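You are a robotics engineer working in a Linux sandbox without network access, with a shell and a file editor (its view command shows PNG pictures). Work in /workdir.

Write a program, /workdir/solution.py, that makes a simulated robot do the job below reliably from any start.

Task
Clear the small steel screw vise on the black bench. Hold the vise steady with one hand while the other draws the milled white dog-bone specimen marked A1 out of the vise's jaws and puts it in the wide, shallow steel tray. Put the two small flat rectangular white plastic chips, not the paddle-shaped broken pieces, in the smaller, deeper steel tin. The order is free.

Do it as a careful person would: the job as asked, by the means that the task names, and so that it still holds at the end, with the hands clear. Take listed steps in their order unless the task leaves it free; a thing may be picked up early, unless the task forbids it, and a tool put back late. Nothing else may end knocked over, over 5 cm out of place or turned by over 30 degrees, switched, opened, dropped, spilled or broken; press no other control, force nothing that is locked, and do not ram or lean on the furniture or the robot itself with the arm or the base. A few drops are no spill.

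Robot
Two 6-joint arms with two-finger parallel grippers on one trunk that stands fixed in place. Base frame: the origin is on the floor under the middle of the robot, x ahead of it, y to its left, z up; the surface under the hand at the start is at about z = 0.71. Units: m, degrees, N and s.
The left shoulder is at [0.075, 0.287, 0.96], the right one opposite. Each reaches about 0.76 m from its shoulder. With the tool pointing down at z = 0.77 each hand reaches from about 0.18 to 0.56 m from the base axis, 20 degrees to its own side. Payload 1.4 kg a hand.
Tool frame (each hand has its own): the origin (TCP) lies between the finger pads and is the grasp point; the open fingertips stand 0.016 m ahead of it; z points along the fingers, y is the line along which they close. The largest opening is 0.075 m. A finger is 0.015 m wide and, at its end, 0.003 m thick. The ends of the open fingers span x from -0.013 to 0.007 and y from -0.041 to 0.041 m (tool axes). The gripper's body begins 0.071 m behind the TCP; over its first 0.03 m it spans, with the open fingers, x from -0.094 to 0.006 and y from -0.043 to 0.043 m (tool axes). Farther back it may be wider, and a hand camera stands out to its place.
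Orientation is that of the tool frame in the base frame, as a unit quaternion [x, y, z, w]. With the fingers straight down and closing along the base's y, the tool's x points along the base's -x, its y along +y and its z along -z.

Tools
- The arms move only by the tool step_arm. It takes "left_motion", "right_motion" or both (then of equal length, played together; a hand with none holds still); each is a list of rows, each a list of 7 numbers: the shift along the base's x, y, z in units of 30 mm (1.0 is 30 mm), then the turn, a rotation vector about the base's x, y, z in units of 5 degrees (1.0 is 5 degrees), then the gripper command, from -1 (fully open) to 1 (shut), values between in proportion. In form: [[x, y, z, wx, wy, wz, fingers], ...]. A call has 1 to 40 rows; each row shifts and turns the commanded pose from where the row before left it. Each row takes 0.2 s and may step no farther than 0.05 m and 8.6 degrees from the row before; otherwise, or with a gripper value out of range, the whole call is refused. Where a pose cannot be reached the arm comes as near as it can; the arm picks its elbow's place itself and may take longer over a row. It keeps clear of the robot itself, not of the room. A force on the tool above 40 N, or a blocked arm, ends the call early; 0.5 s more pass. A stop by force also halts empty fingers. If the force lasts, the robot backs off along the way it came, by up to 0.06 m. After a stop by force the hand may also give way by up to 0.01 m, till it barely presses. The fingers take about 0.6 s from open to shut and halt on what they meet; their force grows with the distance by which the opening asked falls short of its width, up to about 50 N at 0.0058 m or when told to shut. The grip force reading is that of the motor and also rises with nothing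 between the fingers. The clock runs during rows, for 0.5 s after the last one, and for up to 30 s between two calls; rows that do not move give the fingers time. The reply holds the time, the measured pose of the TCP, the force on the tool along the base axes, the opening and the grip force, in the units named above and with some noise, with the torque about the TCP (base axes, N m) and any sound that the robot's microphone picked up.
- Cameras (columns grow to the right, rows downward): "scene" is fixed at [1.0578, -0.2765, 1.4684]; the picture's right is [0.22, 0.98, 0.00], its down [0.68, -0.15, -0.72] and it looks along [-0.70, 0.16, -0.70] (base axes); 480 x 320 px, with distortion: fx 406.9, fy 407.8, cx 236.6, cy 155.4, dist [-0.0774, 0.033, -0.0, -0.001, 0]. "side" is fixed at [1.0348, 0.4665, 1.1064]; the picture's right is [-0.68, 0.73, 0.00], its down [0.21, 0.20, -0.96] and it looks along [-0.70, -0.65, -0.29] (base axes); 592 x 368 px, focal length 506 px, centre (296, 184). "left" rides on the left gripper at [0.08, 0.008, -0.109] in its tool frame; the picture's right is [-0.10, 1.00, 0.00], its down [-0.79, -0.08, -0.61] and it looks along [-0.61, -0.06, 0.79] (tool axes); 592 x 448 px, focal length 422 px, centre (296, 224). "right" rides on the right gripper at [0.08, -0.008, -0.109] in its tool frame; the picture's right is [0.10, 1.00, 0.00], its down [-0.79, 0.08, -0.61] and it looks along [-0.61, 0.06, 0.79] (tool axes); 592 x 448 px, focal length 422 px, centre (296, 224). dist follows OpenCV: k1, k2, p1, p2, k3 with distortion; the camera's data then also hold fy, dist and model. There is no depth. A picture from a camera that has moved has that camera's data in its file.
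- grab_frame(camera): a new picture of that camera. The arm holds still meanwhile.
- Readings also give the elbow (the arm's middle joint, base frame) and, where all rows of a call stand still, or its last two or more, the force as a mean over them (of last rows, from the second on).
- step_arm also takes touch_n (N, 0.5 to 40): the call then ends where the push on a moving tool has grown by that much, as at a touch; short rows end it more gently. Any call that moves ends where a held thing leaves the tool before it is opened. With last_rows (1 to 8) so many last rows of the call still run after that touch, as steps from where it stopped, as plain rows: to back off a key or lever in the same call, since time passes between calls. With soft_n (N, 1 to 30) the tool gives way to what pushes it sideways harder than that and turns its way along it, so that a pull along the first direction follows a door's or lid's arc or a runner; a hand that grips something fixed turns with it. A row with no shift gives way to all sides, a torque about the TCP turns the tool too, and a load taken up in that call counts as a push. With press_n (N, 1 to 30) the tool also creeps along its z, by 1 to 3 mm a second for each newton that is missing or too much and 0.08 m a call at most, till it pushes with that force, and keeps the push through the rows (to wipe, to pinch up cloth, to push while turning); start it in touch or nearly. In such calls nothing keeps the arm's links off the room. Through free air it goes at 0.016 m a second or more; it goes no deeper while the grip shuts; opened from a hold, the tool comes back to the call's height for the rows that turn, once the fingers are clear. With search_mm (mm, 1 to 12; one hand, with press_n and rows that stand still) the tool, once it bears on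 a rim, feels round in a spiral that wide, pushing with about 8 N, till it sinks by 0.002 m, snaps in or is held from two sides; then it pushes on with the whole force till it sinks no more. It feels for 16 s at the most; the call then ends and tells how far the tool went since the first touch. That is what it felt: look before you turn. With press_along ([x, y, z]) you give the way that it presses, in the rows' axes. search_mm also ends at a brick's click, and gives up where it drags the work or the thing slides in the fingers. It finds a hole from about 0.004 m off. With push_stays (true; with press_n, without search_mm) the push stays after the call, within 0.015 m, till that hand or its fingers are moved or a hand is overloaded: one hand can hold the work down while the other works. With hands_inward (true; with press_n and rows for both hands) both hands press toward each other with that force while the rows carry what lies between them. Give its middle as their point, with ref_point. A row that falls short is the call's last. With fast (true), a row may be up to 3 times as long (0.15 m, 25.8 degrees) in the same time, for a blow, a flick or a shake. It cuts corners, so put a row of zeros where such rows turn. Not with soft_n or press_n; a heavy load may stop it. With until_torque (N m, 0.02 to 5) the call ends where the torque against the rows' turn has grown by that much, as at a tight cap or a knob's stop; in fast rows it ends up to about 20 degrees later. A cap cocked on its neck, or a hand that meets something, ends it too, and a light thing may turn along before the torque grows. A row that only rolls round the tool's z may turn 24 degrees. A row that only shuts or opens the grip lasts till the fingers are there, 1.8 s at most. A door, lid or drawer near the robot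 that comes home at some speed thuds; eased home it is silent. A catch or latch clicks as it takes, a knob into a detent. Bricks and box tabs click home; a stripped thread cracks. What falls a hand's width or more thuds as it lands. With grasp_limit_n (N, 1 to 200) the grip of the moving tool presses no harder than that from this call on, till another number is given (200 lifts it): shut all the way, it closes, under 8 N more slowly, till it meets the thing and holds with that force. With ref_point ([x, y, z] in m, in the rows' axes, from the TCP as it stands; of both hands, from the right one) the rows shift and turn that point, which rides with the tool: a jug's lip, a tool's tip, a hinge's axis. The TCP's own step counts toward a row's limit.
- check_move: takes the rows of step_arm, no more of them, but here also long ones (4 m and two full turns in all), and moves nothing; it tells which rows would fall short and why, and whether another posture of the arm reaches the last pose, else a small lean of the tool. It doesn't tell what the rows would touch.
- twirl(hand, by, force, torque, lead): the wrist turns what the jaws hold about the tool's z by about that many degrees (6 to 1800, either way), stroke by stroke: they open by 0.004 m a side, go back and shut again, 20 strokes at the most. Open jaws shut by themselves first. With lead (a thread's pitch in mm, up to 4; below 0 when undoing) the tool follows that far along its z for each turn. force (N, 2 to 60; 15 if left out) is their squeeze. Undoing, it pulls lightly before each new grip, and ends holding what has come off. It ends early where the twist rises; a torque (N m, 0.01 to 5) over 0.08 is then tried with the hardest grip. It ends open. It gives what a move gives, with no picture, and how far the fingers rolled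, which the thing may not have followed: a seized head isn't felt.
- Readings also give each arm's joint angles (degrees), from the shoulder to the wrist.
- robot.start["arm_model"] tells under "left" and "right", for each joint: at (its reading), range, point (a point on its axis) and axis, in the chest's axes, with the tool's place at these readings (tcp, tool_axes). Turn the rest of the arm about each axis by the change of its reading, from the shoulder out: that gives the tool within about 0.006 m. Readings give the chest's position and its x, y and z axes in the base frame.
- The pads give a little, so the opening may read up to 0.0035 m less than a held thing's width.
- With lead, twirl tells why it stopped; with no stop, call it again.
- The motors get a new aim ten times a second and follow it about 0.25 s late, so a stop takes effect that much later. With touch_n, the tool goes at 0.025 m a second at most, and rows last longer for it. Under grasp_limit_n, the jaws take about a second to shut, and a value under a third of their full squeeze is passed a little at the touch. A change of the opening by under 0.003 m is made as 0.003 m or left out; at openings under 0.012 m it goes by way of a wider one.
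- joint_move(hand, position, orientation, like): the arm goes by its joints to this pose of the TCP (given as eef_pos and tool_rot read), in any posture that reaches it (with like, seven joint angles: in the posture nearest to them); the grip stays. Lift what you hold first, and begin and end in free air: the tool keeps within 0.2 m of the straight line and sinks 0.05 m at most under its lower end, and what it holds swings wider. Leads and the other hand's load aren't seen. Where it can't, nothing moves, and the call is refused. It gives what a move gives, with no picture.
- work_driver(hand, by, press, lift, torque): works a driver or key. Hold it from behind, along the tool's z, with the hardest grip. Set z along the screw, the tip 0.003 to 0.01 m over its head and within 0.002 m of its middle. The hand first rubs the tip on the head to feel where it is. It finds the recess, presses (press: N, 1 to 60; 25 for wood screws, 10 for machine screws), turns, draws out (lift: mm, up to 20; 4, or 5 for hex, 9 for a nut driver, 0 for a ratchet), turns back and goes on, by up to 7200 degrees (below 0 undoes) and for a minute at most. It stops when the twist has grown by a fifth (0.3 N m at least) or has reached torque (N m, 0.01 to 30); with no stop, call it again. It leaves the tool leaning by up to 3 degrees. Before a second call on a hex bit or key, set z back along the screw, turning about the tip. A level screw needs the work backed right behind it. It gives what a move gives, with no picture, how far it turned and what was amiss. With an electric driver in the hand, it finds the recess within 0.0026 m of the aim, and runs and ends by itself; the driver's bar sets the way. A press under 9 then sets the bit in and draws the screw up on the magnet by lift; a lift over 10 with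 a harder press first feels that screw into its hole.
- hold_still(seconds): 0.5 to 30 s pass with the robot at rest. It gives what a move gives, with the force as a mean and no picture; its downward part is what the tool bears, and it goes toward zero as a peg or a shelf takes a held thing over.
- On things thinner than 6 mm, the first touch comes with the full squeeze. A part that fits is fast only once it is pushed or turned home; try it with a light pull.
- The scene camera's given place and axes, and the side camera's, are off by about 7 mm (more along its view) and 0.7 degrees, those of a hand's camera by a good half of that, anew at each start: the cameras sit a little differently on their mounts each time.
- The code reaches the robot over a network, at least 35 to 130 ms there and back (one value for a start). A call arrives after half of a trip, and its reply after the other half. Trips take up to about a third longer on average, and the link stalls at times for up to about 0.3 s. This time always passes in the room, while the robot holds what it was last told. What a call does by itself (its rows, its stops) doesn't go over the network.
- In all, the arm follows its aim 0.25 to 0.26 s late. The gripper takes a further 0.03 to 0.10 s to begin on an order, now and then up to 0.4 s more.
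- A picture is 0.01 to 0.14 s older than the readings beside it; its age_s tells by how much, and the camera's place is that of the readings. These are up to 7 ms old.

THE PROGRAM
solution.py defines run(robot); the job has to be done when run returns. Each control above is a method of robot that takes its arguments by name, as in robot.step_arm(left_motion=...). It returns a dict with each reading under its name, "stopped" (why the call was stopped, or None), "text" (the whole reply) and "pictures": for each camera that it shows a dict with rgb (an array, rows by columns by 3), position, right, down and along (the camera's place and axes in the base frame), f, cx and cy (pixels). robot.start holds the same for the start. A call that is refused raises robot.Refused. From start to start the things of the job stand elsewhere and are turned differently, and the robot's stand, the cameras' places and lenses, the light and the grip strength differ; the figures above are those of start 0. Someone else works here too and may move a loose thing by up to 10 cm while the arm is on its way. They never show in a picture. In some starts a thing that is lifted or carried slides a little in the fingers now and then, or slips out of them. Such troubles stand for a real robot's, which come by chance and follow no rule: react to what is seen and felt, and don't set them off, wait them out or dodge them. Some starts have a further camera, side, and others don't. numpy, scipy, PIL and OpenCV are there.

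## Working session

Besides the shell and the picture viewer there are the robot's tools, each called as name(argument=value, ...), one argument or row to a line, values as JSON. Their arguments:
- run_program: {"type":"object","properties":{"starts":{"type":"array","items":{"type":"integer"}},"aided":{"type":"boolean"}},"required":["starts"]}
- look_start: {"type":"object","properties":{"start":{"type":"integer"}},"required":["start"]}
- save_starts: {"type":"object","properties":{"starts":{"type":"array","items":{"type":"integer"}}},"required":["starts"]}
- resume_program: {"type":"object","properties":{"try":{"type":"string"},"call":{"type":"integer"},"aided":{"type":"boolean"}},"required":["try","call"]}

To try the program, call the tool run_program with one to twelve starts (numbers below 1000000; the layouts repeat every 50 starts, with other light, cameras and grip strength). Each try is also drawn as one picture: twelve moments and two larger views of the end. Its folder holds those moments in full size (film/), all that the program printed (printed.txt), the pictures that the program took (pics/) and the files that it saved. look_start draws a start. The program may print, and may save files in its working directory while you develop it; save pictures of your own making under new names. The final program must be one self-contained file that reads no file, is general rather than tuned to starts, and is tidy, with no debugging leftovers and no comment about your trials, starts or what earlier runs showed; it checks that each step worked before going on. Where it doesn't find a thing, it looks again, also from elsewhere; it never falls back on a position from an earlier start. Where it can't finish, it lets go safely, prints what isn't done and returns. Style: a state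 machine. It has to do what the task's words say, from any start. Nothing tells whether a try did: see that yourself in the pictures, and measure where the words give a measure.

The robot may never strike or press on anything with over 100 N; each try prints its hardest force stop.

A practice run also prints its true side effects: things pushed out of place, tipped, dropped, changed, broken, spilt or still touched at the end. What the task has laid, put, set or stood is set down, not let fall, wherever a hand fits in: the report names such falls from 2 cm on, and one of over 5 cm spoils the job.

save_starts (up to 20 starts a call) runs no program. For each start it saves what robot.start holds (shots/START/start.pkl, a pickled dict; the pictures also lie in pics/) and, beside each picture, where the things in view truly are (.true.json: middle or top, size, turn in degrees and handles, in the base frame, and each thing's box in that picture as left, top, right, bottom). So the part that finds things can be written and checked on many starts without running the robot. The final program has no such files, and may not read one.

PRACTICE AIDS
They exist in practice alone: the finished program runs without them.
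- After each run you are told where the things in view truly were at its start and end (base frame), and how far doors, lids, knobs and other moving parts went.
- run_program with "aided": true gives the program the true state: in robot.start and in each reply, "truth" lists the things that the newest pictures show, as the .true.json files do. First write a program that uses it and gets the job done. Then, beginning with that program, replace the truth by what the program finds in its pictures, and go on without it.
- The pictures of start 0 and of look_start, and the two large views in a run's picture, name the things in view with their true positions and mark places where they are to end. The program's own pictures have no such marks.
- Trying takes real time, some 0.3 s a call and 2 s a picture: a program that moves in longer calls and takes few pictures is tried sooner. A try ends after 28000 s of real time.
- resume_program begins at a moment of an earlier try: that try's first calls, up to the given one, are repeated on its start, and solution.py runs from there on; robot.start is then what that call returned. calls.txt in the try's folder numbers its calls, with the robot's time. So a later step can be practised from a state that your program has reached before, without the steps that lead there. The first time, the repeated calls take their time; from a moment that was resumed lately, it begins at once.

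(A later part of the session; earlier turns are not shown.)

```bash
cd /workdir && cat src/c_see.py src/d_world.py
```

```text
# ------------------------------------------------------------------------------------- seeing

WORK_AREA = np.array([[0.26, -0.60], [0.88, 0.56]])
CELL = 0.0015
DIRECTIONS = 24


class View:
    """One picture, with the camera's given pose and the arms' readings at the time."""

    def __init__(self, name, picture, joints, openings):
        self.name, self.joints, self.openings = name, joints, openings
        self.given = Pose(np.array(picture["position"], float), np.array(
            [picture["right"], picture["down"], picture["along"]], float).T)
        self.f = picture["f"]
        self.K = np.array([[self.f, 0, picture["cx"]],
                           [0, picture.get("fy") or self.f, picture["cy"]], [0, 0, 1.0]])
        gray = np.asarray(picture["rgb"], np.float32).mean(2)
        self.gray = cv2.GaussianBlur(gray, (0, 0), 0.6)
        if picture.get("dist") is not None:
            lens = cv2.initUndistortRectifyMap(self.K, np.array(picture["dist"], float), None,
                                               self.K, gray.shape[::-1], cv2.CV_32FC1)
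            self.gray = cv2.remap(self.gray, *lens, cv2.INTER_LINEAR, borderMode=cv2.BORDER_REPLICATE)
        self.free = np.zeros(gray.shape, np.uint8)
        self.free[2:-2, 2:-2] = 1

    def project(self, camera, points):
        rays = (points - camera.p[..., None, :]) @ camera.R @ self.K.T
        return rays[..., :2] / np.maximum(rays[..., 2:], 1e-3)

    def cover(self, camera, centres, radii):
        """Marks what lies behind a convex cluster of spheres as hidden."""
        depth = (centres - camera.p) @ camera.R[:, 2]
        ahead = depth > radii + 0.01
        if ahead.any():
            ring = heading(np.arange(10) * np.pi / 5) @ camera.R.T
            rim = centres[ahead, None] + (radii[ahead, None, None] + 0.0015) * ring
            pixels = np.clip(self.project(camera, rim.reshape(-1, 3)), -5000, 5000)
            cv2.fillConvexPoly(self.free, cv2.convexHull(pixels.astype(np.int32)), 0)

    def shows(self, pixels):
        limit = np.array(self.free.shape[::-1]) - 1
        column, row = np.clip(np.round(pixels), 0, limit).astype(int).T
        return self.free[row, column] > 0

    def brightness(self, pixels):
        return cv2.remap(self.gray, pixels[None].astype(np.float32), None, cv2.INTER_LINEAR,
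                         borderMode=cv2.BORDER_REPLICATE)[0]

    def outline(self, camera, points, along, outward):
        """Pixels of outline samples, and the outline's outward normals in the picture."""
        pixels = self.project(camera, points)
        normals = unit(self.project(camera, points + 1e-3 * along) - pixels)[:, ::-1] * [1, -1]
        away = dot(self.project(camera, points + 1e-3 * outward) - pixels, normals)
        return pixels, normals * np.where(away < 0, -1, 1)[:, None]

    def edges(self, pixels, normals, reach):
        """Offset (px) of the nearest clear fall in brightness along each normal, and if there is one."""
        steps = np.arange(-reach - 1, reach + 1.01, 0.5)
        profile = 0
        for aside in (-1, 0, 1):
            at = (pixels + aside * normals[:, ::-1] * [1, -1])[:, None] + steps[:, None] * normals[:, None]
            profile = profile + cv2.remap(self.gray, at.astype(np.float32), None, cv2.INTER_LINEAR,
                                          borderMode=cv2.BORDER_REPLICATE) / 3
        fall = profile[:, :-2] - profile[:, 2:]
        before, here, after = fall[:, :-2], fall[:, 1:-1], fall[:, 2:]
        contrast = here / (profile[:, 2:-2] + 60) * (here >= before) * (here >= after)
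        steps = steps[2:-2]
        best = (np.minimum(contrast, 0.15) * np.exp(-0.7 * (steps / reach) ** 2)).argmax(1)
        a, b, c, strength = (v[np.arange(len(best)), best] for v in (before, here, after, contrast))
        fine = np.clip(0.5 * (a - c) / np.minimum(a - 2 * b + c, -1e-3), -0.5, 0.5)
        return steps[best] + 0.5 * fine, strength > 0.04

    def edge_maps(self, camera, height, corner, size, slack):
        """For each direction, how strongly brightness falls that way on a level plane, cell by cell."""
        to_picture = self.K @ camera.R.T @ np.c_[[CELL, 0, 0], [0, CELL, 0],
                                                 np.r_[corner, BENCH + height] - camera.p]
        flags = cv2.INTER_LINEAR | cv2.WARP_INVERSE_MAP
        plane = cv2.warpPerspective(self.gray, to_picture, size, flags=flags)
        free = cv2.warpPerspective(cv2.erode(self.free, np.ones((5, 5))), to_picture, size, flags=flags)
        coarse = max(1.0, 1.2 * (camera.p[2] - BENCH) / self.f / CELL)
        gx, gy = (cv2.Sobel(plane, cv2.CV_32F, *order) / -8 for order in ((1, 0), (0, 1)))
        fall = np.hypot(gx, gy) + 1e-3
        weight = np.clip(coarse * fall / (plane + 60) / 0.08 - 0.25, 0, 1) * free
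        gx, gy = gx / fall, gy / fall
        spread = np.ones((2 * slack + 1,) * 2, np.uint8)
        return [cv2.dilate((np.clip(8 * (gx * x + gy * y) - 6.9, 0, 1) * weight * 100).astype(np.uint8), spread)
                for x, y, _ in heading(np.arange(DIRECTIONS) * 2 * np.pi / DIRECTIONS).tolist()]

    def search(self, camera, shape, count):
        """The places (x, y, yaw) where the picture is most like a shape's level edges."""
        rows, columns = np.nonzero(self.free[::16, ::16])
        rays = np.c_[16 * columns, 16 * rows, np.ones(len(rows))] @ np.linalg.inv(self.K).T @ camera.R.T
        rays = rays[unit(rays)[:, 2] < -0.25]
        ground = (camera.p + rays * (BENCH - camera.p[2]) / rays[:, 2:])[:, :2]
        low = np.maximum(ground.min(0, initial=9), WORK_AREA[0])
        nx, ny = ((np.minimum(ground.max(0, initial=-9), WORK_AREA[1]) - low) / CELL).astype(int)
        if min(nx, ny) < 10:
            return []
        level = np.flatnonzero(np.abs(shape.along[:, 2]) < 0.1)
        level = level[::len(level) // 70 + 1]
        points = shape.points[level]
        facing = np.arctan2(shape.outward[level, 1], shape.outward[level, 0])
        pad, slack = int(shape.radius / CELL) + 2, 1 if shape.radius < 0.06 else 2
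        heights = np.round(points[:, 2] / 0.005).astype(int)
        maps = {h: self.edge_maps(camera, points[heights == h, 2].mean(), low - pad * CELL,
                                  (int(nx + 2 * pad), int(ny + 2 * pad)), slack) for h in set(heights)}
        period = 2 * np.pi if shape.upright else shape.period
        step = min(2.5 * slack * CELL / shape.radius, 10 * DEG)
        best, best_yaw = np.zeros((ny, nx), np.uint16), np.zeros((ny, nx))
        for yaw in np.linspace(0, period, round(period / step), endpoint=False):
            cells = np.round(points @ turn(yaw * UP).T / CELL).astype(int) + pad
            ways = np.round((facing + yaw) * DIRECTIONS / 2 / np.pi).astype(int) % DIRECTIONS
            total = np.zeros((ny, nx), np.uint16)
            for (i, j, _), h, way in zip(cells, heights, ways):
                total += maps[h][way][j:j + ny, i:i + nx]
            best_yaw[total > best] = yaw
            np.maximum(best, total, out=best)
        score = cv2.GaussianBlur(best.astype(np.float32), (0, 0), 0.7) / 100 / len(level)
        places = []
        while len(places) < count and score.max() > 0.25:
            j, i = np.unravel_index(score.argmax(), score.shape)
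            places.append(np.r_[low + CELL * np.array([i, j]), best_yaw[j, i]])
            cv2.circle(score, (int(i), int(j)), 6, 0, -1)
        return places


class Filter:
    """A Gaussian estimate over named groups of unknowns."""

    def __init__(self):
        self.names, self.mean, self.cov = np.zeros(0, object), np.zeros(0), np.zeros((0, 0))

    def index(self, *names):
        return np.concatenate([np.flatnonzero(self.names == name) for name in names])

    def __getitem__(self, name):
        return self.mean[self.index(name)]

    def drop(self, name):
        keep = self.names != name
        self.names, self.mean, self.cov = self.names[keep], self.mean[keep], self.cov[np.ix_(keep, keep)]

    def reset(self, name, sigma, mean=0.0):
        self.drop(name)
        self.names = np.r_[self.names, np.array([name] * len(sigma), object)]
        self.mean = np.r_[self.mean, mean + np.zeros(len(sigma))]
        self.cov = np.pad(self.cov, (0, len(sigma)))
        self.loosen(name, sigma)

    def loosen(self, name, sigma):
        i = self.index(name)
        self.cov[i, i] += np.square(sigma)

    def accept(self, index, mean, cov):
        """Takes over a new estimate of some unknowns; the others follow by their correlation."""
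        old = self.cov[np.ix_(index, index)]
        gain = np.linalg.solve(old, self.cov[index]).T
        self.mean = self.mean + gain @ (mean - self.mean[index])
        self.cov = self.cov + gain @ (cov - old) @ gain.T

    def replace(self, name, by, period, noise):
        """Puts a new sighting in the place of the old one. Tells whether the two agreed."""
        old, new, agreed = self.index(name)[:3], self.index(by)[:3], False
        if len(old):
            H = np.eye(len(self.mean))[new] - np.eye(len(self.mean))[old]
            gap = H @ self.mean
            gap[2] = wrap(gap[2], period)
            spread = H @ self.cov @ H.T + np.diag(np.square(noise))
            agreed = gap @ np.linalg.solve(spread, gap) < 20
            if agreed:
                gain = np.linalg.solve(spread, H @ self.cov).T
                self.mean, self.cov = self.mean - gain @ gap, self.cov - gain @ spread @ gain.T
        self.drop(name)
        self.names[self.names == by] = name
        return agreed


JOINT_SIGMA = np.array([1.5, 1.5, 1.5, 3.5, 3.5, 4.5]) * DEG
MOUNT_SIGMA = np.array([0.0023, 0.0023, 0.005] + [0.3 * DEG] * 3)
STAND_SIGMA = np.array([0.005, 0.005, 0.01] + [0.55 * DEG] * 3)
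WOBBLE_SIGMA = np.array([0.0015] * 3 + [0.3 * DEG] * 3)



class Fit(namedtuple("Fit", "shape mean cov shown matched strain")):
    """An outline laid on a picture: the estimate, its samples' fate, and how far it strained the prior."""

    @property
    def place(self):
        return self.mean[-4:-1]

    @property
    def score(self):
        return self.matched.sum() / self.shown.sum()


def finger_outline(opening):
    """The two fingers' outline against a light ground, in the tool's frame."""
    inner = np.array([(6, -0.4, 16), (-5.5, -0.4, 16), (-18, -0.4, 2.5), (-36.5, -0.4, -25)])
    outer = np.array([(6, 1.1, 15), (6, 6.2, -13), (6, 11, -25)])
    one = Shape([(a, b, [0, into, 0]) for line, into in ((inner, 1), (outer, -1))
                 for a, b in zip(line, line[1:])], [], 3)
    parts = (one.points + [0, opening / 2, 0], one.along, one.outward)
    return [np.vstack([part, part * [1, -1, 1]]) for part in parts]


def nudged(pose, twist):
    """A pose shifted and turned along its own axes."""
    return Pose(pose.p + (pose.R @ twist[..., :3, None])[..., 0], pose.R @ turn(twist[..., 3:]))


def seen_from(frame, pose):
    """A pose given in the frame of another."""
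    back = np.swapaxes(frame.R, -1, -2)
    return Pose((back @ (pose.p - frame.p)[..., None])[..., 0], back @ pose.R)


def adjust(view, camera, outline, prior, prior_cov, reaches):
    """Fits unknowns so that outline samples fall on the picture's edges.

    camera(values) is the camera's pose in the outline's frame. The last unknown is how far (px)
    bright edges bloom outward. Returns the estimate, its covariance and which samples matched.
    """
    mean, stiffness = prior, np.linalg.inv(prior_cov)
    probes = np.vstack([np.zeros(len(mean)), 1e-5 * np.eye(len(mean))])
    for reach in reaches:
        cameras = camera(mean + probes)
        pixels, normals = view.outline(pick(cameras, 0), *outline)
        offset, found = view.edges(pixels, normals, reach)
        J = dot(view.project(cameras, outline[0])[1:] - pixels, normals).T / 1e-5
        J[:, -1] = 1
        offset, change = offset - mean[-1], np.zeros(len(mean))
        for scale in np.maximum(reach * np.array([1.0, 0.5, 0.35]), 0.7):
            weight = found / (1 + ((offset - J @ change) / scale) ** 2) ** 2
            weight = weight / (0.7 * scale) ** 2 * min(1.0, 40 / len(offset))
            cov = np.linalg.inv(stiffness + J.T * weight @ J)
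            change = cov @ (J.T @ (weight * offset) + stiffness @ (prior - mean))
        mean = mean + change
    return mean, cov, found & (np.abs(offset - J @ change) < 0.45 * reach)


class World:
    """What the pictures have told about the things, the cameras' mounts and the joints' errors."""

    def __init__(self, cameras):
        self.filter = Filter()
        self.shapes = {}
        self.chip_count = 0
        self.last_seen = {}
        for name in cameras:
            self.filter.reset(name, MOUNT_SIGMA if name in HANDS else STAND_SIGMA)
        for hand in HANDS:
            self.filter.reset(hand + " joints", JOINT_SIGMA)

    def joint_error(self, hand):
        return self.filter[hand + " joints"]

    def thing(self, name):
        return Thing(self.shapes[name], on_bench(self.filter[name]))

    def things(self, *but):
        return [self.thing(name) for name in self.shapes if name not in but]

    def chips(self):
        return [name for name, shape in self.shapes.items() if shape is CHIP]

    def forget(self, name):
        self.shapes.pop(name, None)
        self.filter.drop(name)

    def unknowns(self, view):
        """Where the filter keeps what a view's camera pose depends on."""
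        more = ("wobble", view.name + " joints") if view.name in HANDS else ()
        return self.filter.index(view.name, *more)

    def camera(self, view, values=None):
        if values is None:
            values = self.filter.mean[self.unknowns(view)]
        pose = view.given
        if view.name in HANDS:
            joints = view.joints[view.name]
            read = forward(view.name, joints)[0]
            true = nudged(forward(view.name, joints + values[..., 12:18])[0], values[..., 6:12])
            pose = Pose(true.p + true.R @ ((pose.p - read.p) @ read.R), true.R @ read.R.T @ pose.R)
        return nudged(pose, values[..., :6])

    def begin(self, view):
        """Prepares for a new picture: fresh wobble, and the arms are masked out."""
        self.filter.reset("wobble", WOBBLE_SIGMA)
        if view.name in HANDS:
            self.filter.loosen(view.name + " joints", 0.05 * JOINT_SIGMA)
        camera = self.camera(view)
        for hand in HANDS:
            pose = forward(hand, view.joints[hand] + self.joint_error(hand))[0]
            centres, radii = arm_spheres(hand, pose, view.openings[hand])
            ends = np.cumsum([len(FINGER), len(FINGER), len(PALM), len(HOUSING), 3])
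            parts = np.split(np.arange(len(radii)), ends)
            for part in parts[:3] if hand == view.name else parts:
                view.cover(camera, centres[part], radii[part])

    def prior(self, index, sigma, mean):
        """The estimate of some unknowns, followed by further, independent ones."""
        cov = np.diag(np.r_[np.zeros(len(index)), np.square(sigma)])
        cov[:len(index), :len(index)] = self.filter.cov[np.ix_(index, index)]
        return np.r_[self.filter.mean[index], mean], cov

    def visible(self, view, thing, name):
        """A thing's outline as it faces the camera, and which of its samples nothing hides."""
        shape, camera = thing.shape, self.camera(view)
        facing = [1, -1 if shape.upright and thing.local(camera.p)[1] < 0 else 1, 1]
        outline = [part * facing for part in (shape.points, shape.along, shape.outward)]
        points = to_base(thing.pose, outline[0])
        shown = view.shows(view.project(camera, points))
        for other in [thing] * (shape is VISE) + self.things(name, "specimen", *self.chips()):
            shown &= ~other.hides(points, camera.p)
        return outline, shown

    def fit(self, view, name, shape, place):
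        """Fits a shape's outline near a place, together with the camera's pose."""
        thing, index = Thing(shape, on_bench(place)), self.unknowns(view)
        outline, shown = self.visible(view, thing, name)
        if shown.mean() < 0.3:
            return None
        scale = view.f / np.linalg.norm(thing.pose.p - self.camera(view).p) / 1000
        bloom = max(0.4, scale * (shape is CHIP))
        prior, prior_cov = self.prior(index, [0.03, 0.03, 0.3, bloom], np.r_[place, 0.3])
        reaches = np.maximum(scale * np.array([5, 3.5, 2.5, 1.5, 1.2]) * max(1, shape.radius / 0.06), 2)
        reaches = np.r_[reaches, max(2, 1.2 * scale)]

        def camera(values):
            return seen_from(on_bench(values[..., -4:-1]), self.camera(view, values))

        mean, cov, hits = adjust(view, camera, [part[shown] for part in outline], prior, prior_cov, reaches)
        matched = np.zeros(len(shown), bool)
        matched[shown] = hits
        strain = (mean - prior) @ np.linalg.solve(prior_cov, mean - prior)
        return Fit(shape, mean, cov, shown, matched, strain)

    def keep(self, view, name, fit):
        """Takes a fit into the estimate. Tells whether the thing stood where it was expected."""
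        self.filter.reset("sighting", [0.03, 0.03, 0.3], fit.place)
        index = np.r_[self.unknowns(view), self.filter.index("sighting")]
        self.filter.accept(index, fit.mean[:-1], fit.cov[:-1, :-1])
        self.shapes[name] = fit.shape
        self.last_seen[name] = on_bench(fit.place).p
        noise = [0.001, 0.001, 0.0006 / fit.shape.radius]
        return self.filter.replace(name, "sighting", fit.shape.period, noise)

    def calibrate(self, view):
        """Finds how a hand's camera sits on its mount from the outline of the fingers."""
        mount = seen_from(forward(view.name, view.joints[view.name])[0], view.given)
        index = self.filter.index(view.name)
        prior, prior_cov = self.prior(index, [0.2], [0.0])
        outline = finger_outline(view.openings[view.name])
        fits = [adjust(view, lambda values: nudged(mount, values[..., :6]), outline, prior, prior_cov,
                       np.r_[first, 10, 7, 5, 3, 3]) for first in ([30, 20, 14], [20, 14], [])]
        mean, cov, matched = max(fits, key=lambda fit: fit[2].sum())
        if matched.reshape(2, -1).mean(1).min() < 0.6:
            return False
        self.filter.accept(index, mean[:6], cov[:6, :6] + 0.01 * prior_cov[:6, :6])
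        return True

    def is_chip(self, view, fit):
        """A chip is a blank, bright rectangle of the right size with dark bench along every side."""
        camera, pose = self.camera(view, fit.mean), on_bench(fit.place)
        grid = np.array([(x, y, 4) for x in range(-12, 13, 2) for y in range(-6, 7, 2)]) / 1000
        face = view.brightness(view.project(camera, to_base(pose, grid)))
        facing = CHIP.outward @ pose.R.T @ (camera.p - pose.p) > 0
        around = CHIP.points + 0.003 * CHIP.outward - 0.004 * facing[:, None] * UP
        dark = view.brightness(view.project(camera, to_base(pose, around))) < 0.6 * np.median(face)
        bloom = fit.mean[-1] * np.linalg.norm(camera.p - pose.p) / view.f
        return (min(dark[CHIP.side == side].mean() for side in range(4)) > 0.7 and dark.mean() > 0.9
                and face.min() > 0.85 * np.median(face) and -0.0005 < bloom < 0.0012)

    def is_specimen(self, view, fit):
        """Both tabs and the neck must show; a standing one must be seen from the side."""
        thing = Thing(fit.shape, on_bench(fit.place))
        part = np.digitize(fit.shape.points[:, 0], [-0.0225, 0.0225])
        if min(fit.matched[part == i].mean() for i in range(3)) < 0.3:
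            return False
        if fit.shape is CLAMPED and not ("vise" in self.shapes and self.thing("vise").distance(
                to_base(thing.pose, CLAMPED.points)).min() < 0.002):
            return False
        return not fit.shape.upright or abs(unit(thing.local(self.camera(view).p))[1]) > 0.25

    def convinces(self, view, name, fit, expected):
        """Whether a fit is the thing. Less is asked where the thing was expected."""
        if fit is None or fit.strain > 20:
            return False
        least = 0.58 if fit.shape.upright else 0.75 if fit.shape in (CHIP, LYING) else 0.85
        if expected:
            return fit.score > least - 0.1 and fit.matched.sum() > 15
        if view.name not in HANDS:
            least = 0.68
        if fit.score < least or fit.shown.mean() < (0.9 if fit.shape is CHIP else 0.6):
            return False
        if name == "specimen":
            return self.is_specimen(view, fit)
        if any(np.linalg.norm(self.filter[other][:2] - fit.place[:2]) < room
               for other, room in (("tray", 0.08), ("tin", 0.045), ("vise", 0.02))
               if other != name and other in self.shapes):
            return False
        return fit.shape is not CHIP or self.is_chip(view, fit)

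    def follow(self, view, name):
        """Looks for a known thing where it is expected."""
        place = self.filter[name]
        fit = self.fit(view, name, self.shapes[name], place)
        if self.convinces(view, name, fit, True) and np.linalg.norm((fit.place - place)[:2]) < 0.012:
            self.keep(view, name, fit)
            return True
        return False

    def discover(self, view, name):
        """Searches the whole picture for a thing; gives the convincing fits, best first."""
        count = 10 if name in ("chip", "specimen") else 3
        fits = [self.fit(view, name, shape, place) for shape in SHAPES[name]
                for place in view.search(self.camera(view), shape, count)]
        return sorted((fit for fit in fits if self.convinces(view, name, fit, False)),
                      key=lambda fit: 0.01 * fit.strain - fit.matched.mean())

    def in_plain_view(self, view, name):
        thing, camera = self.thing(name), self.camera(view)
        sight = camera.p - thing.pose.p
        return (np.linalg.norm(sight) < 0.42 and unit(sight)[2] > 0.45
                and self.visible(view, thing, name)[1].mean() > (0.6 if name == "vise" else 0.85))

    def covers(self, view, points):
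        """Which points of the bench a picture shows well enough to find a small thing there."""
        camera = self.camera(view)
        sight = camera.p - points
        good = (np.linalg.norm(sight, axis=1) < 0.42) & (unit(sight)[:, 2] > 0.6)
        for shift in 0.03 * heading(np.arange(4) * np.pi / 2):
            good &= view.shows(view.project(camera, points + shift))
        return good

    def observe(self, view, wanted):
        """Updates the wanted things from a picture; gives the names of those that it shows."""
        self.begin(view)
        seen = set()
        for name in [name for name in ("tray", "vise", "tin", "specimen") if name in wanted]:
            if name in self.shapes and self.follow(view, name):
                seen.add(name)
                continue
            for fit in self.discover(view, name)[:1]:
                self.keep(view, name, fit)
                seen.add(name)
        for name in [name for name in self.shapes if name not in seen]:
            if (name in wanted or name in self.chips() and "chip" in wanted) and view.name in HANDS:
                if self.follow(view, name):
                    seen.add(name)
                elif self.in_plain_view(view, name):
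                    self.forget(name)
        for place in [fit.place for fit in self.discover(view, "chip")] if "chip" in wanted else []:
            near = [name for name in self.chips() if np.linalg.norm((self.filter[name] - place)[:2]) < 0.017]
            self.chip_count += not near
            name = (near + [f"chip {self.chip_count}"])[0]
            fit = self.fit(view, name, CHIP, place)
            if fit and name not in seen:
                self.keep(view, name, fit)
                seen.add(name)
        return seen
```

```bash
cd /workdir && cat src/e_plan.py src/f_move.py
```

```text
# ----------------------------------------------------------------------------------- planning

# Where the pads may close on a thing: ranges of x, y and z (mm), the direction of closing and
# how far the hand may be skewed and leant against it (degrees), the width there, how far the
# fingertips reach past the point (mm), and a cost that ranks the handles.
Handle = namedtuple("Handle", "x y z closing skew lean width depth cost")
HANDLES = {
    VISE: [Handle((22, 22), (50.5, 50.5), (31, 38), 0, 2, 3, 30, 8, 0.0),        # bracket's sides
           Handle((12, 32), (50.5, 50.5), (37, 40), 90, 2, 3, 8.6, 4, 0.6),      # bracket's faces
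           Handle((21, 21), (-30, -30), (33, 37), 0, 90, 3, 24.6, 7, 0.1),       # post
           Handle((-30, -20), (2.5, 2.5), (30, 30), 90, 2, 35, 26, 6, 0.1),      # stem
           Handle((14, 14), (-49, 50), (10, 12), 0, 2, 3, 46, 4, 0.4)],          # base plate
    CHIP: [Handle((-9, 9), (0, 0), (0, 0), 90, 22, 0, 18, 0, 0.0),
           Handle((0, 0), (-2, 2), (0, 0), 0, 14, 0, 30, 0, 0.3)],
    LYING: [Handle((-45, -28), (0, 0), (0, 0), 90, 22, 0, 20, 0, 0.0),
            Handle((28, 45), (0, 0), (0, 0), 90, 22, 0, 20, 0, 0.0)],
    **{shape: [Handle(x, (0, 0), (z + 2, z + 6), 90, 28, 20, 2, 6, 0.0) for x in ((-47, -27), (27, 47))]
       for shape, z in ((STANDING, 10), (CLAMPED, 30))}}
UNFIT = 30.0

Grip = namedtuple("Grip", "pose opening width cost")


def minimise(cost, low, high, rng, count=1500):
    """Random search that narrows down on its best samples. Gives the best one and its cost."""
    low, high = np.array(low, float), np.array(high, float)
    samples = rng.uniform(low, high, (count, len(low)))
    for spread in (0.12, 0.08, 0.05, 0.03, 0.015, 0):
        costs = cost(samples)
        best = samples[np.argsort(costs)[:20]]
        children = np.repeat(best, 12, 0)
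        children = children + rng.normal(size=children.shape) * spread * (high - low)
        samples = np.vstack([best, np.clip(children, low, high)])
    return best[0], costs.min()


def shortfall(value, wanted, least):
    """No cost above the wanted value, a cost of 3 at the least, and a prohibitive one below it."""
    lack = np.maximum(wanted - value, 0) / (wanted - least)
    return 3 * np.minimum(lack, 1) ** 2 + (lack > 1) * (UNFIT + lack)


class Planner:
    """Chooses hand poses that can be reached and that keep clear of everything."""

    def __init__(self, world):
        self.world = world
        self.rng = np.random.default_rng(0)
        self.crowded_from = np.inf

    def gaps(self, centres, radii, others):
        """How far spheres are from the things and from the spheres of the other arm."""
        gap = np.full(centres.shape[:-1], 0.05)
        low = centres[..., 2] - radii < BENCH + 0.075
        for thing in self.world.things():
            near = low & (np.abs(centres - thing.pose.p).max(-1) < thing.shape.radius + 0.07)
            gap[near] = np.minimum(gap[near], thing.distance(centres[near]) - (radii + 0 * gap)[near])
        apart = np.full(len(centres), 0.1)
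        if others is not None:
            a, b = centres[:, ::2].astype(np.float32), others[0].astype(np.float32)
            squares = dot(a, a)[..., None] + dot(b, b) - 2 * a @ b.T
            apart = (np.sqrt(np.maximum(squares, 0)) - radii[::2, None] - others[1]).min((1, 2))
        return gap, apart

    def pose_cost(self, hand, poses, opening, others, lifts=(0, 0.02, 0.06)):
        """What speaks against poses that the hand comes down to from above."""
        joints, spare = inverse(hand, poses)
        cost = shortfall(spare, 0.02, 0.0) + 0.1 * joints[:, 5] ** 2
        cost += shortfall(inverse(hand, shifted(poses, 0.1 * UP))[1], 0.005, -0.005)
        good = np.flatnonzero(cost < UNFIT)
        cost[cost >= UNFIT] += 10 * UNFIT
        centres, radii = arm_spheres(hand, pick(poses, good), (opening + 0 * cost)[good])
        gap, apart = (np.min(part, 0) for part in zip(*(
            self.gaps(centres + lift * UP, radii, others) for lift in lifts)))
        height = centres[..., 2] - radii - BENCH
        crowded = np.minimum(centres[..., 0] + radii - self.crowded_from, 0.1 - height)[:, FINGER_COUNT:]
        cost[good] += (shortfall(gap[:, :FINGER_COUNT].min(1), 0.008, 0.001)
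                       + shortfall(np.minimum(gap, height)[:, FINGER_COUNT:].min(1), 0.02, 0.003)
                       + shortfall(apart, 0.045, 0.012) + 100 * np.maximum(crowded, 0).max(1))
        return cost

    def grip(self, hand, name, others=None, near=None):
        """The best grip on a thing, or None; with near, one like that pose is preferred."""
        thing, grips = self.world.thing(name), []
        flat = thing.shape in (CHIP, LYING)
        for handle in HANDLES[thing.shape]:
            for flip in (0, np.pi):
                def poses(v):
                    R = thing.pose.R @ tool_turn(flip + (handle.closing - 90) * DEG + v[:, 3], v[:, 4], v[:, 5])
                    pad = np.outer(np.clip(0.012 * v[:, 4], -0.004, 0.004) * flat, [1, 0, 0])
                    pad += [0, 0, FINGERTIP - handle.depth / 1000]
                    return Pose(to_base(thing.pose, v[:, :3] / 1000) - (R @ pad[..., None])[..., 0], R)

                def cost(v):
                    candidates = poses(v)
                    total = self.pose_cost(hand, candidates, handle.width / 1000 + v[:, 6], others)
                    total += handle.cost + (v[:, 4] / (45 * DEG if flat else 70 * DEG)) ** 2
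                    total += ((0.02 - v[:, 6]) / 0.008) ** 2
                    if thing.shape is not VISE:
                        total += (v[:, 3] / (16 * DEG)) ** 2 + (v[:, 5] / (12 * DEG)) ** 2
                        total += ((np.abs(v[:, 0]) - 33 * (thing.shape is not CHIP)) / 10) ** 2
                    if near is not None:
                        total += np.minimum(np.linalg.norm(turn_between(near.R, candidates.R), axis=1), 0.4) * 3
                    return total

                limits = np.array([handle.skew, 62, handle.lean]) * DEG
                low, high = np.array([handle.x, handle.y, handle.z]).T
                best, total = minimise(cost, np.r_[low, -limits, 0.008], np.r_[high, limits, 0.02], self.rng, 600)
                width = handle.width / 1000
                grips.append(Grip(pick(poses(best[None]), 0), width + best[6], width, total))
        best = min(grips, key=lambda grip: grip.cost)
        return best if best.cost < UNFIT else None

    def setdown(self, hand, name, load, opening, spared, near=None):
        """A hand pose that sets the load (points in the tool's frame, and which way was up there)
        down inside a container, away from the spared points; or None."""
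        box, (points, was_up) = self.world.thing(name), load
        inner = (box.shape.box_middle + box.shape.box_half).max(0)[:2] - 0.007
        tips = np.array([(x, y * opening / 2, FINGERTIP) for x in (-0.006, 0.006) for y in (-1, 1)])

        def poses(v):
            R = tool_turn(v[:, 2], v[:, 3], v[:, 4])
            p = to_base(box.pose, v[:, :3] * [1, 1, 0]) - R @ points.mean(0)
            p[:, 2] = BENCH + 0.004 - (np.vstack([points, tips]) @ R[:, 2].T).min(0)
            return Pose(p, R)

        def cost(v):
            candidates = poses(v)
            placed = to_base(candidates, points)
            total = self.pose_cost(hand, candidates, opening, spared[0])
            total += shortfall((inner - np.abs(box.local(placed)[..., :2])).min((1, 2)), 0.02, 0.004)
            total += shortfall(BENCH - placed[..., 2].mean(1), -0.012, -0.026)
            total += 6 * (1 - candidates.R[:, 2] @ was_up) + 0.3 * dot(v[:, :2], v[:, :2] / inner ** 2)
            for point in spared[1]:
                total += 30 * np.maximum(0.035 - np.linalg.norm((placed.mean(1) - point)[:, :2], axis=1), 0)
            if near is not None:
                total += np.minimum(np.linalg.norm(turn_between(near.R, candidates.R), axis=1), 0.4) * 3
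            return total

        limits = np.r_[inner, np.pi, 62 * DEG, 30 * DEG]
        best, total = minimise(cost, -limits, limits, self.rng, 5000)
        return pick(poses(best[None]), 0) if total < UNFIT else None

    def viewpoint(self, hand, target, distance, others, bearing=None):
        """A hand pose from which its camera sees a point steeply, or else slanting along a bearing."""
        own = np.arctan2(*(target - shoulder(hand))[1::-1])
        slant = 22 * DEG if bearing is None else 35 * DEG
        wanted = heading(own if bearing is None else bearing) * np.sin(slant) - UP * np.cos(slant)

        def poses(v):
            R = tool_turn(own + v[:, 0], v[:, 1], v[:, 2])
            return Pose(target - v[:, 3:] * (R @ CAMERA_AIM) - R @ CAMERA_PLACE[hand], R)

        def cost(v):
            candidates = poses(v)
            total = self.pose_cost(hand, candidates, WIDEST, others, (0,)) + 10 * (v[:, 3] - distance)
            total += 6 * np.square(candidates.R @ CAMERA_AIM - wanted).sum(1) + dot(v[:, 1:3], v[:, 1:3])
            return total + shortfall(candidates.p[:, 2] - BENCH, 0.14, 0.125)

        best, total = minimise(cost, np.r_[np.array([-100, -25, -25]) * DEG, distance],
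                               np.r_[np.array([100, 40, 25]) * DEG, distance + 0.15], self.rng)
        return pick(poses(best[None]), 0) if total < UNFIT else None


# ------------------------------------------------------------------------------------- moving

CRUISE = BENCH + 0.135
PARKED = {hand: Pose(np.array([0.17, 0.52 * side, 0.93]), tool_turn(np.pi / 2 * side, 0.0, 0.0))
          for hand, side in SIDE.items()}


class Setback(Exception):
    """A step did not work out and has to be tried anew."""


class Arms:
    """Moves the hands to true poses, allowing for the joints' errors and friction."""

    def __init__(self, robot, world):
        self.robot, self.world, self.reading = robot, world, robot.start
        self.asked = dict.fromkeys(HANDS, WIDEST)

    def joints(self, hand):
        R = Rotation.from_quat(self.reading[hand + "_tool_rot"]).as_matrix()
        return inverse(hand, Pose(np.array(self.reading[hand + "_eef_pos"], float), R))[0]

    def pose(self, hand):
        return forward(hand, self.joints(hand) + self.world.joint_error(hand))[0]

    def opening(self, hand):
        return self.reading[hand + "_grip_width"]

    def spheres(self, hand):
        return arm_spheres(hand, self.pose(hand), self.opening(hand))

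    def view(self, camera):
        picture = self.robot.grab_frame(camera=camera)["pictures"][camera]
        return View(camera, picture, {hand: self.joints(hand) for hand in HANDS},
                    {hand: self.opening(hand) for hand in HANDS})

    def rows(self, hand, start, end, stride):
        """Rows from one true pose to another: even in the joints, and never sagging."""
        first, last = (inverse(hand, pose)[0] - self.world.joint_error(hand) for pose in (start, end))
        last = np.clip(last, JOINT_LOW - 2 * DEG, JOINT_HIGH + 2 * DEG)
        for count in range(1, 80):
            path = forward(hand, np.linspace(first, last, count + 1))[0]
            line = np.linspace(path.p[0], path.p[-1], count + 1)
            path.p[:, 2] = np.maximum(path.p[:, 2], line[:, 2])
            if np.linalg.norm(turn_between(start.R, end.R)) < 10 * DEG and \
                    np.linalg.norm((end.p - start.p)[:2]) < 0.04:
                path = Pose(line, path.R)
            shifts, turns = np.diff(path.p, axis=0), turn_between(path.R[:-1], path.R[1:])
            if max(np.linalg.norm(shifts, axis=1).max() / stride,
                   np.linalg.norm(turns, axis=1).max() / (8 * DEG)) <= 1:
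                break
        return np.c_[shifts / 0.03, turns / (5 * DEG)].tolist()

    def play(self, rows, **options):
        """Plays rows for one or both hands, with the fingers as they were last asked."""
        length = max(map(len, rows.values()))
        for begin in range(0, length, 40):
            motion = {hand + "_motion": [row + [1 - 2 * self.asked[hand] / WIDEST]
                                         for row in (own + [[0.0] * 6] * (length - len(own)))[begin:begin + 40]]
                      for hand, own in rows.items()}
            self.reading = self.robot.step_arm(**motion, **options)
            if self.reading["stopped"]:
                raise Setback(f"a move was stopped: {self.reading['stopped']}")

    def fingers(self, hand, opening, **options):
        self.asked[hand] = opening
        self.play({hand: [[0.0] * 6] * 3}, **options)

    def slide(self, hand, goal, stride=0.02):
        self.play({hand: self.rows(hand, self.pose(hand), goal, stride)})

    def settle(self, hand, goal, within):
        for _ in range(4):
            if np.linalg.norm(self.pose(hand).p - goal.p) < within:
                return
            self.slide(hand, goal)

    def rise(self, hand, height=CRUISE):
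        """Lifts the hand straight up to a height."""
        start = self.pose(hand)
        for _ in range(3):
            if self.pose(hand).p[2] > height - 0.012:
                return
            self.slide(hand, shifted(start, (height - start.p[2]) * UP))

    def travel(self, **goals):
        """Takes the hands up, across above everything on the bench, and down to their goals."""
        rows = {}
        for hand, goal in goals.items():
            self.rise(hand)
            above = shifted(goal, max(CRUISE - goal.p[2], 0) * UP)
            rows[hand] = self.rows(hand, self.pose(hand), above, 0.04)
        self.play(rows)
        for hand, goal in goals.items():
            if goal.p[2] < CRUISE:
                self.slide(hand, goal)

    def park(self, *hands):
        away = [hand for hand in hands if np.linalg.norm(self.pose(hand).p - PARKED[hand].p) > 0.08]
        if away:
            self.travel(**{hand: PARKED[hand] for hand in away})

    def descend(self, hand, goal, touch=False):
        """Lowers the hand to a pose in shrinking steps; with touch, on until it meets the bench."""
        bottom = goal.p[2] - 0.012 * touch
        stalls = 0
        for _ in range(20):
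            now = self.pose(hand)
            height, aside = now.p[2] - goal.p[2], np.linalg.norm((now.p - goal.p)[:2])
            if now.p[2] < bottom + 0.0015 and aside < 0.003 or stalls == (2 if height < 0.006 else 4):
                break
            step = np.clip(0.4 * height, 0.003, 0.015) * (aside < 0.002 + 0.15 * abs(height))
            aim = max(now.p[2] - step, bottom)
            self.slide(hand, shifted(goal, (aim - goal.p[2]) * UP))
            stuck = now.p[2] - self.pose(hand).p[2] < 0.0007
            stalls = stalls + 1 if stuck and step else stalls * stuck
        error = self.pose(hand).p - goal.p
        if error[2] > 0.006 or np.linalg.norm(error[:2]) > 0.006:
            raise Setback(f"the {hand} hand did not get down to its place")
```

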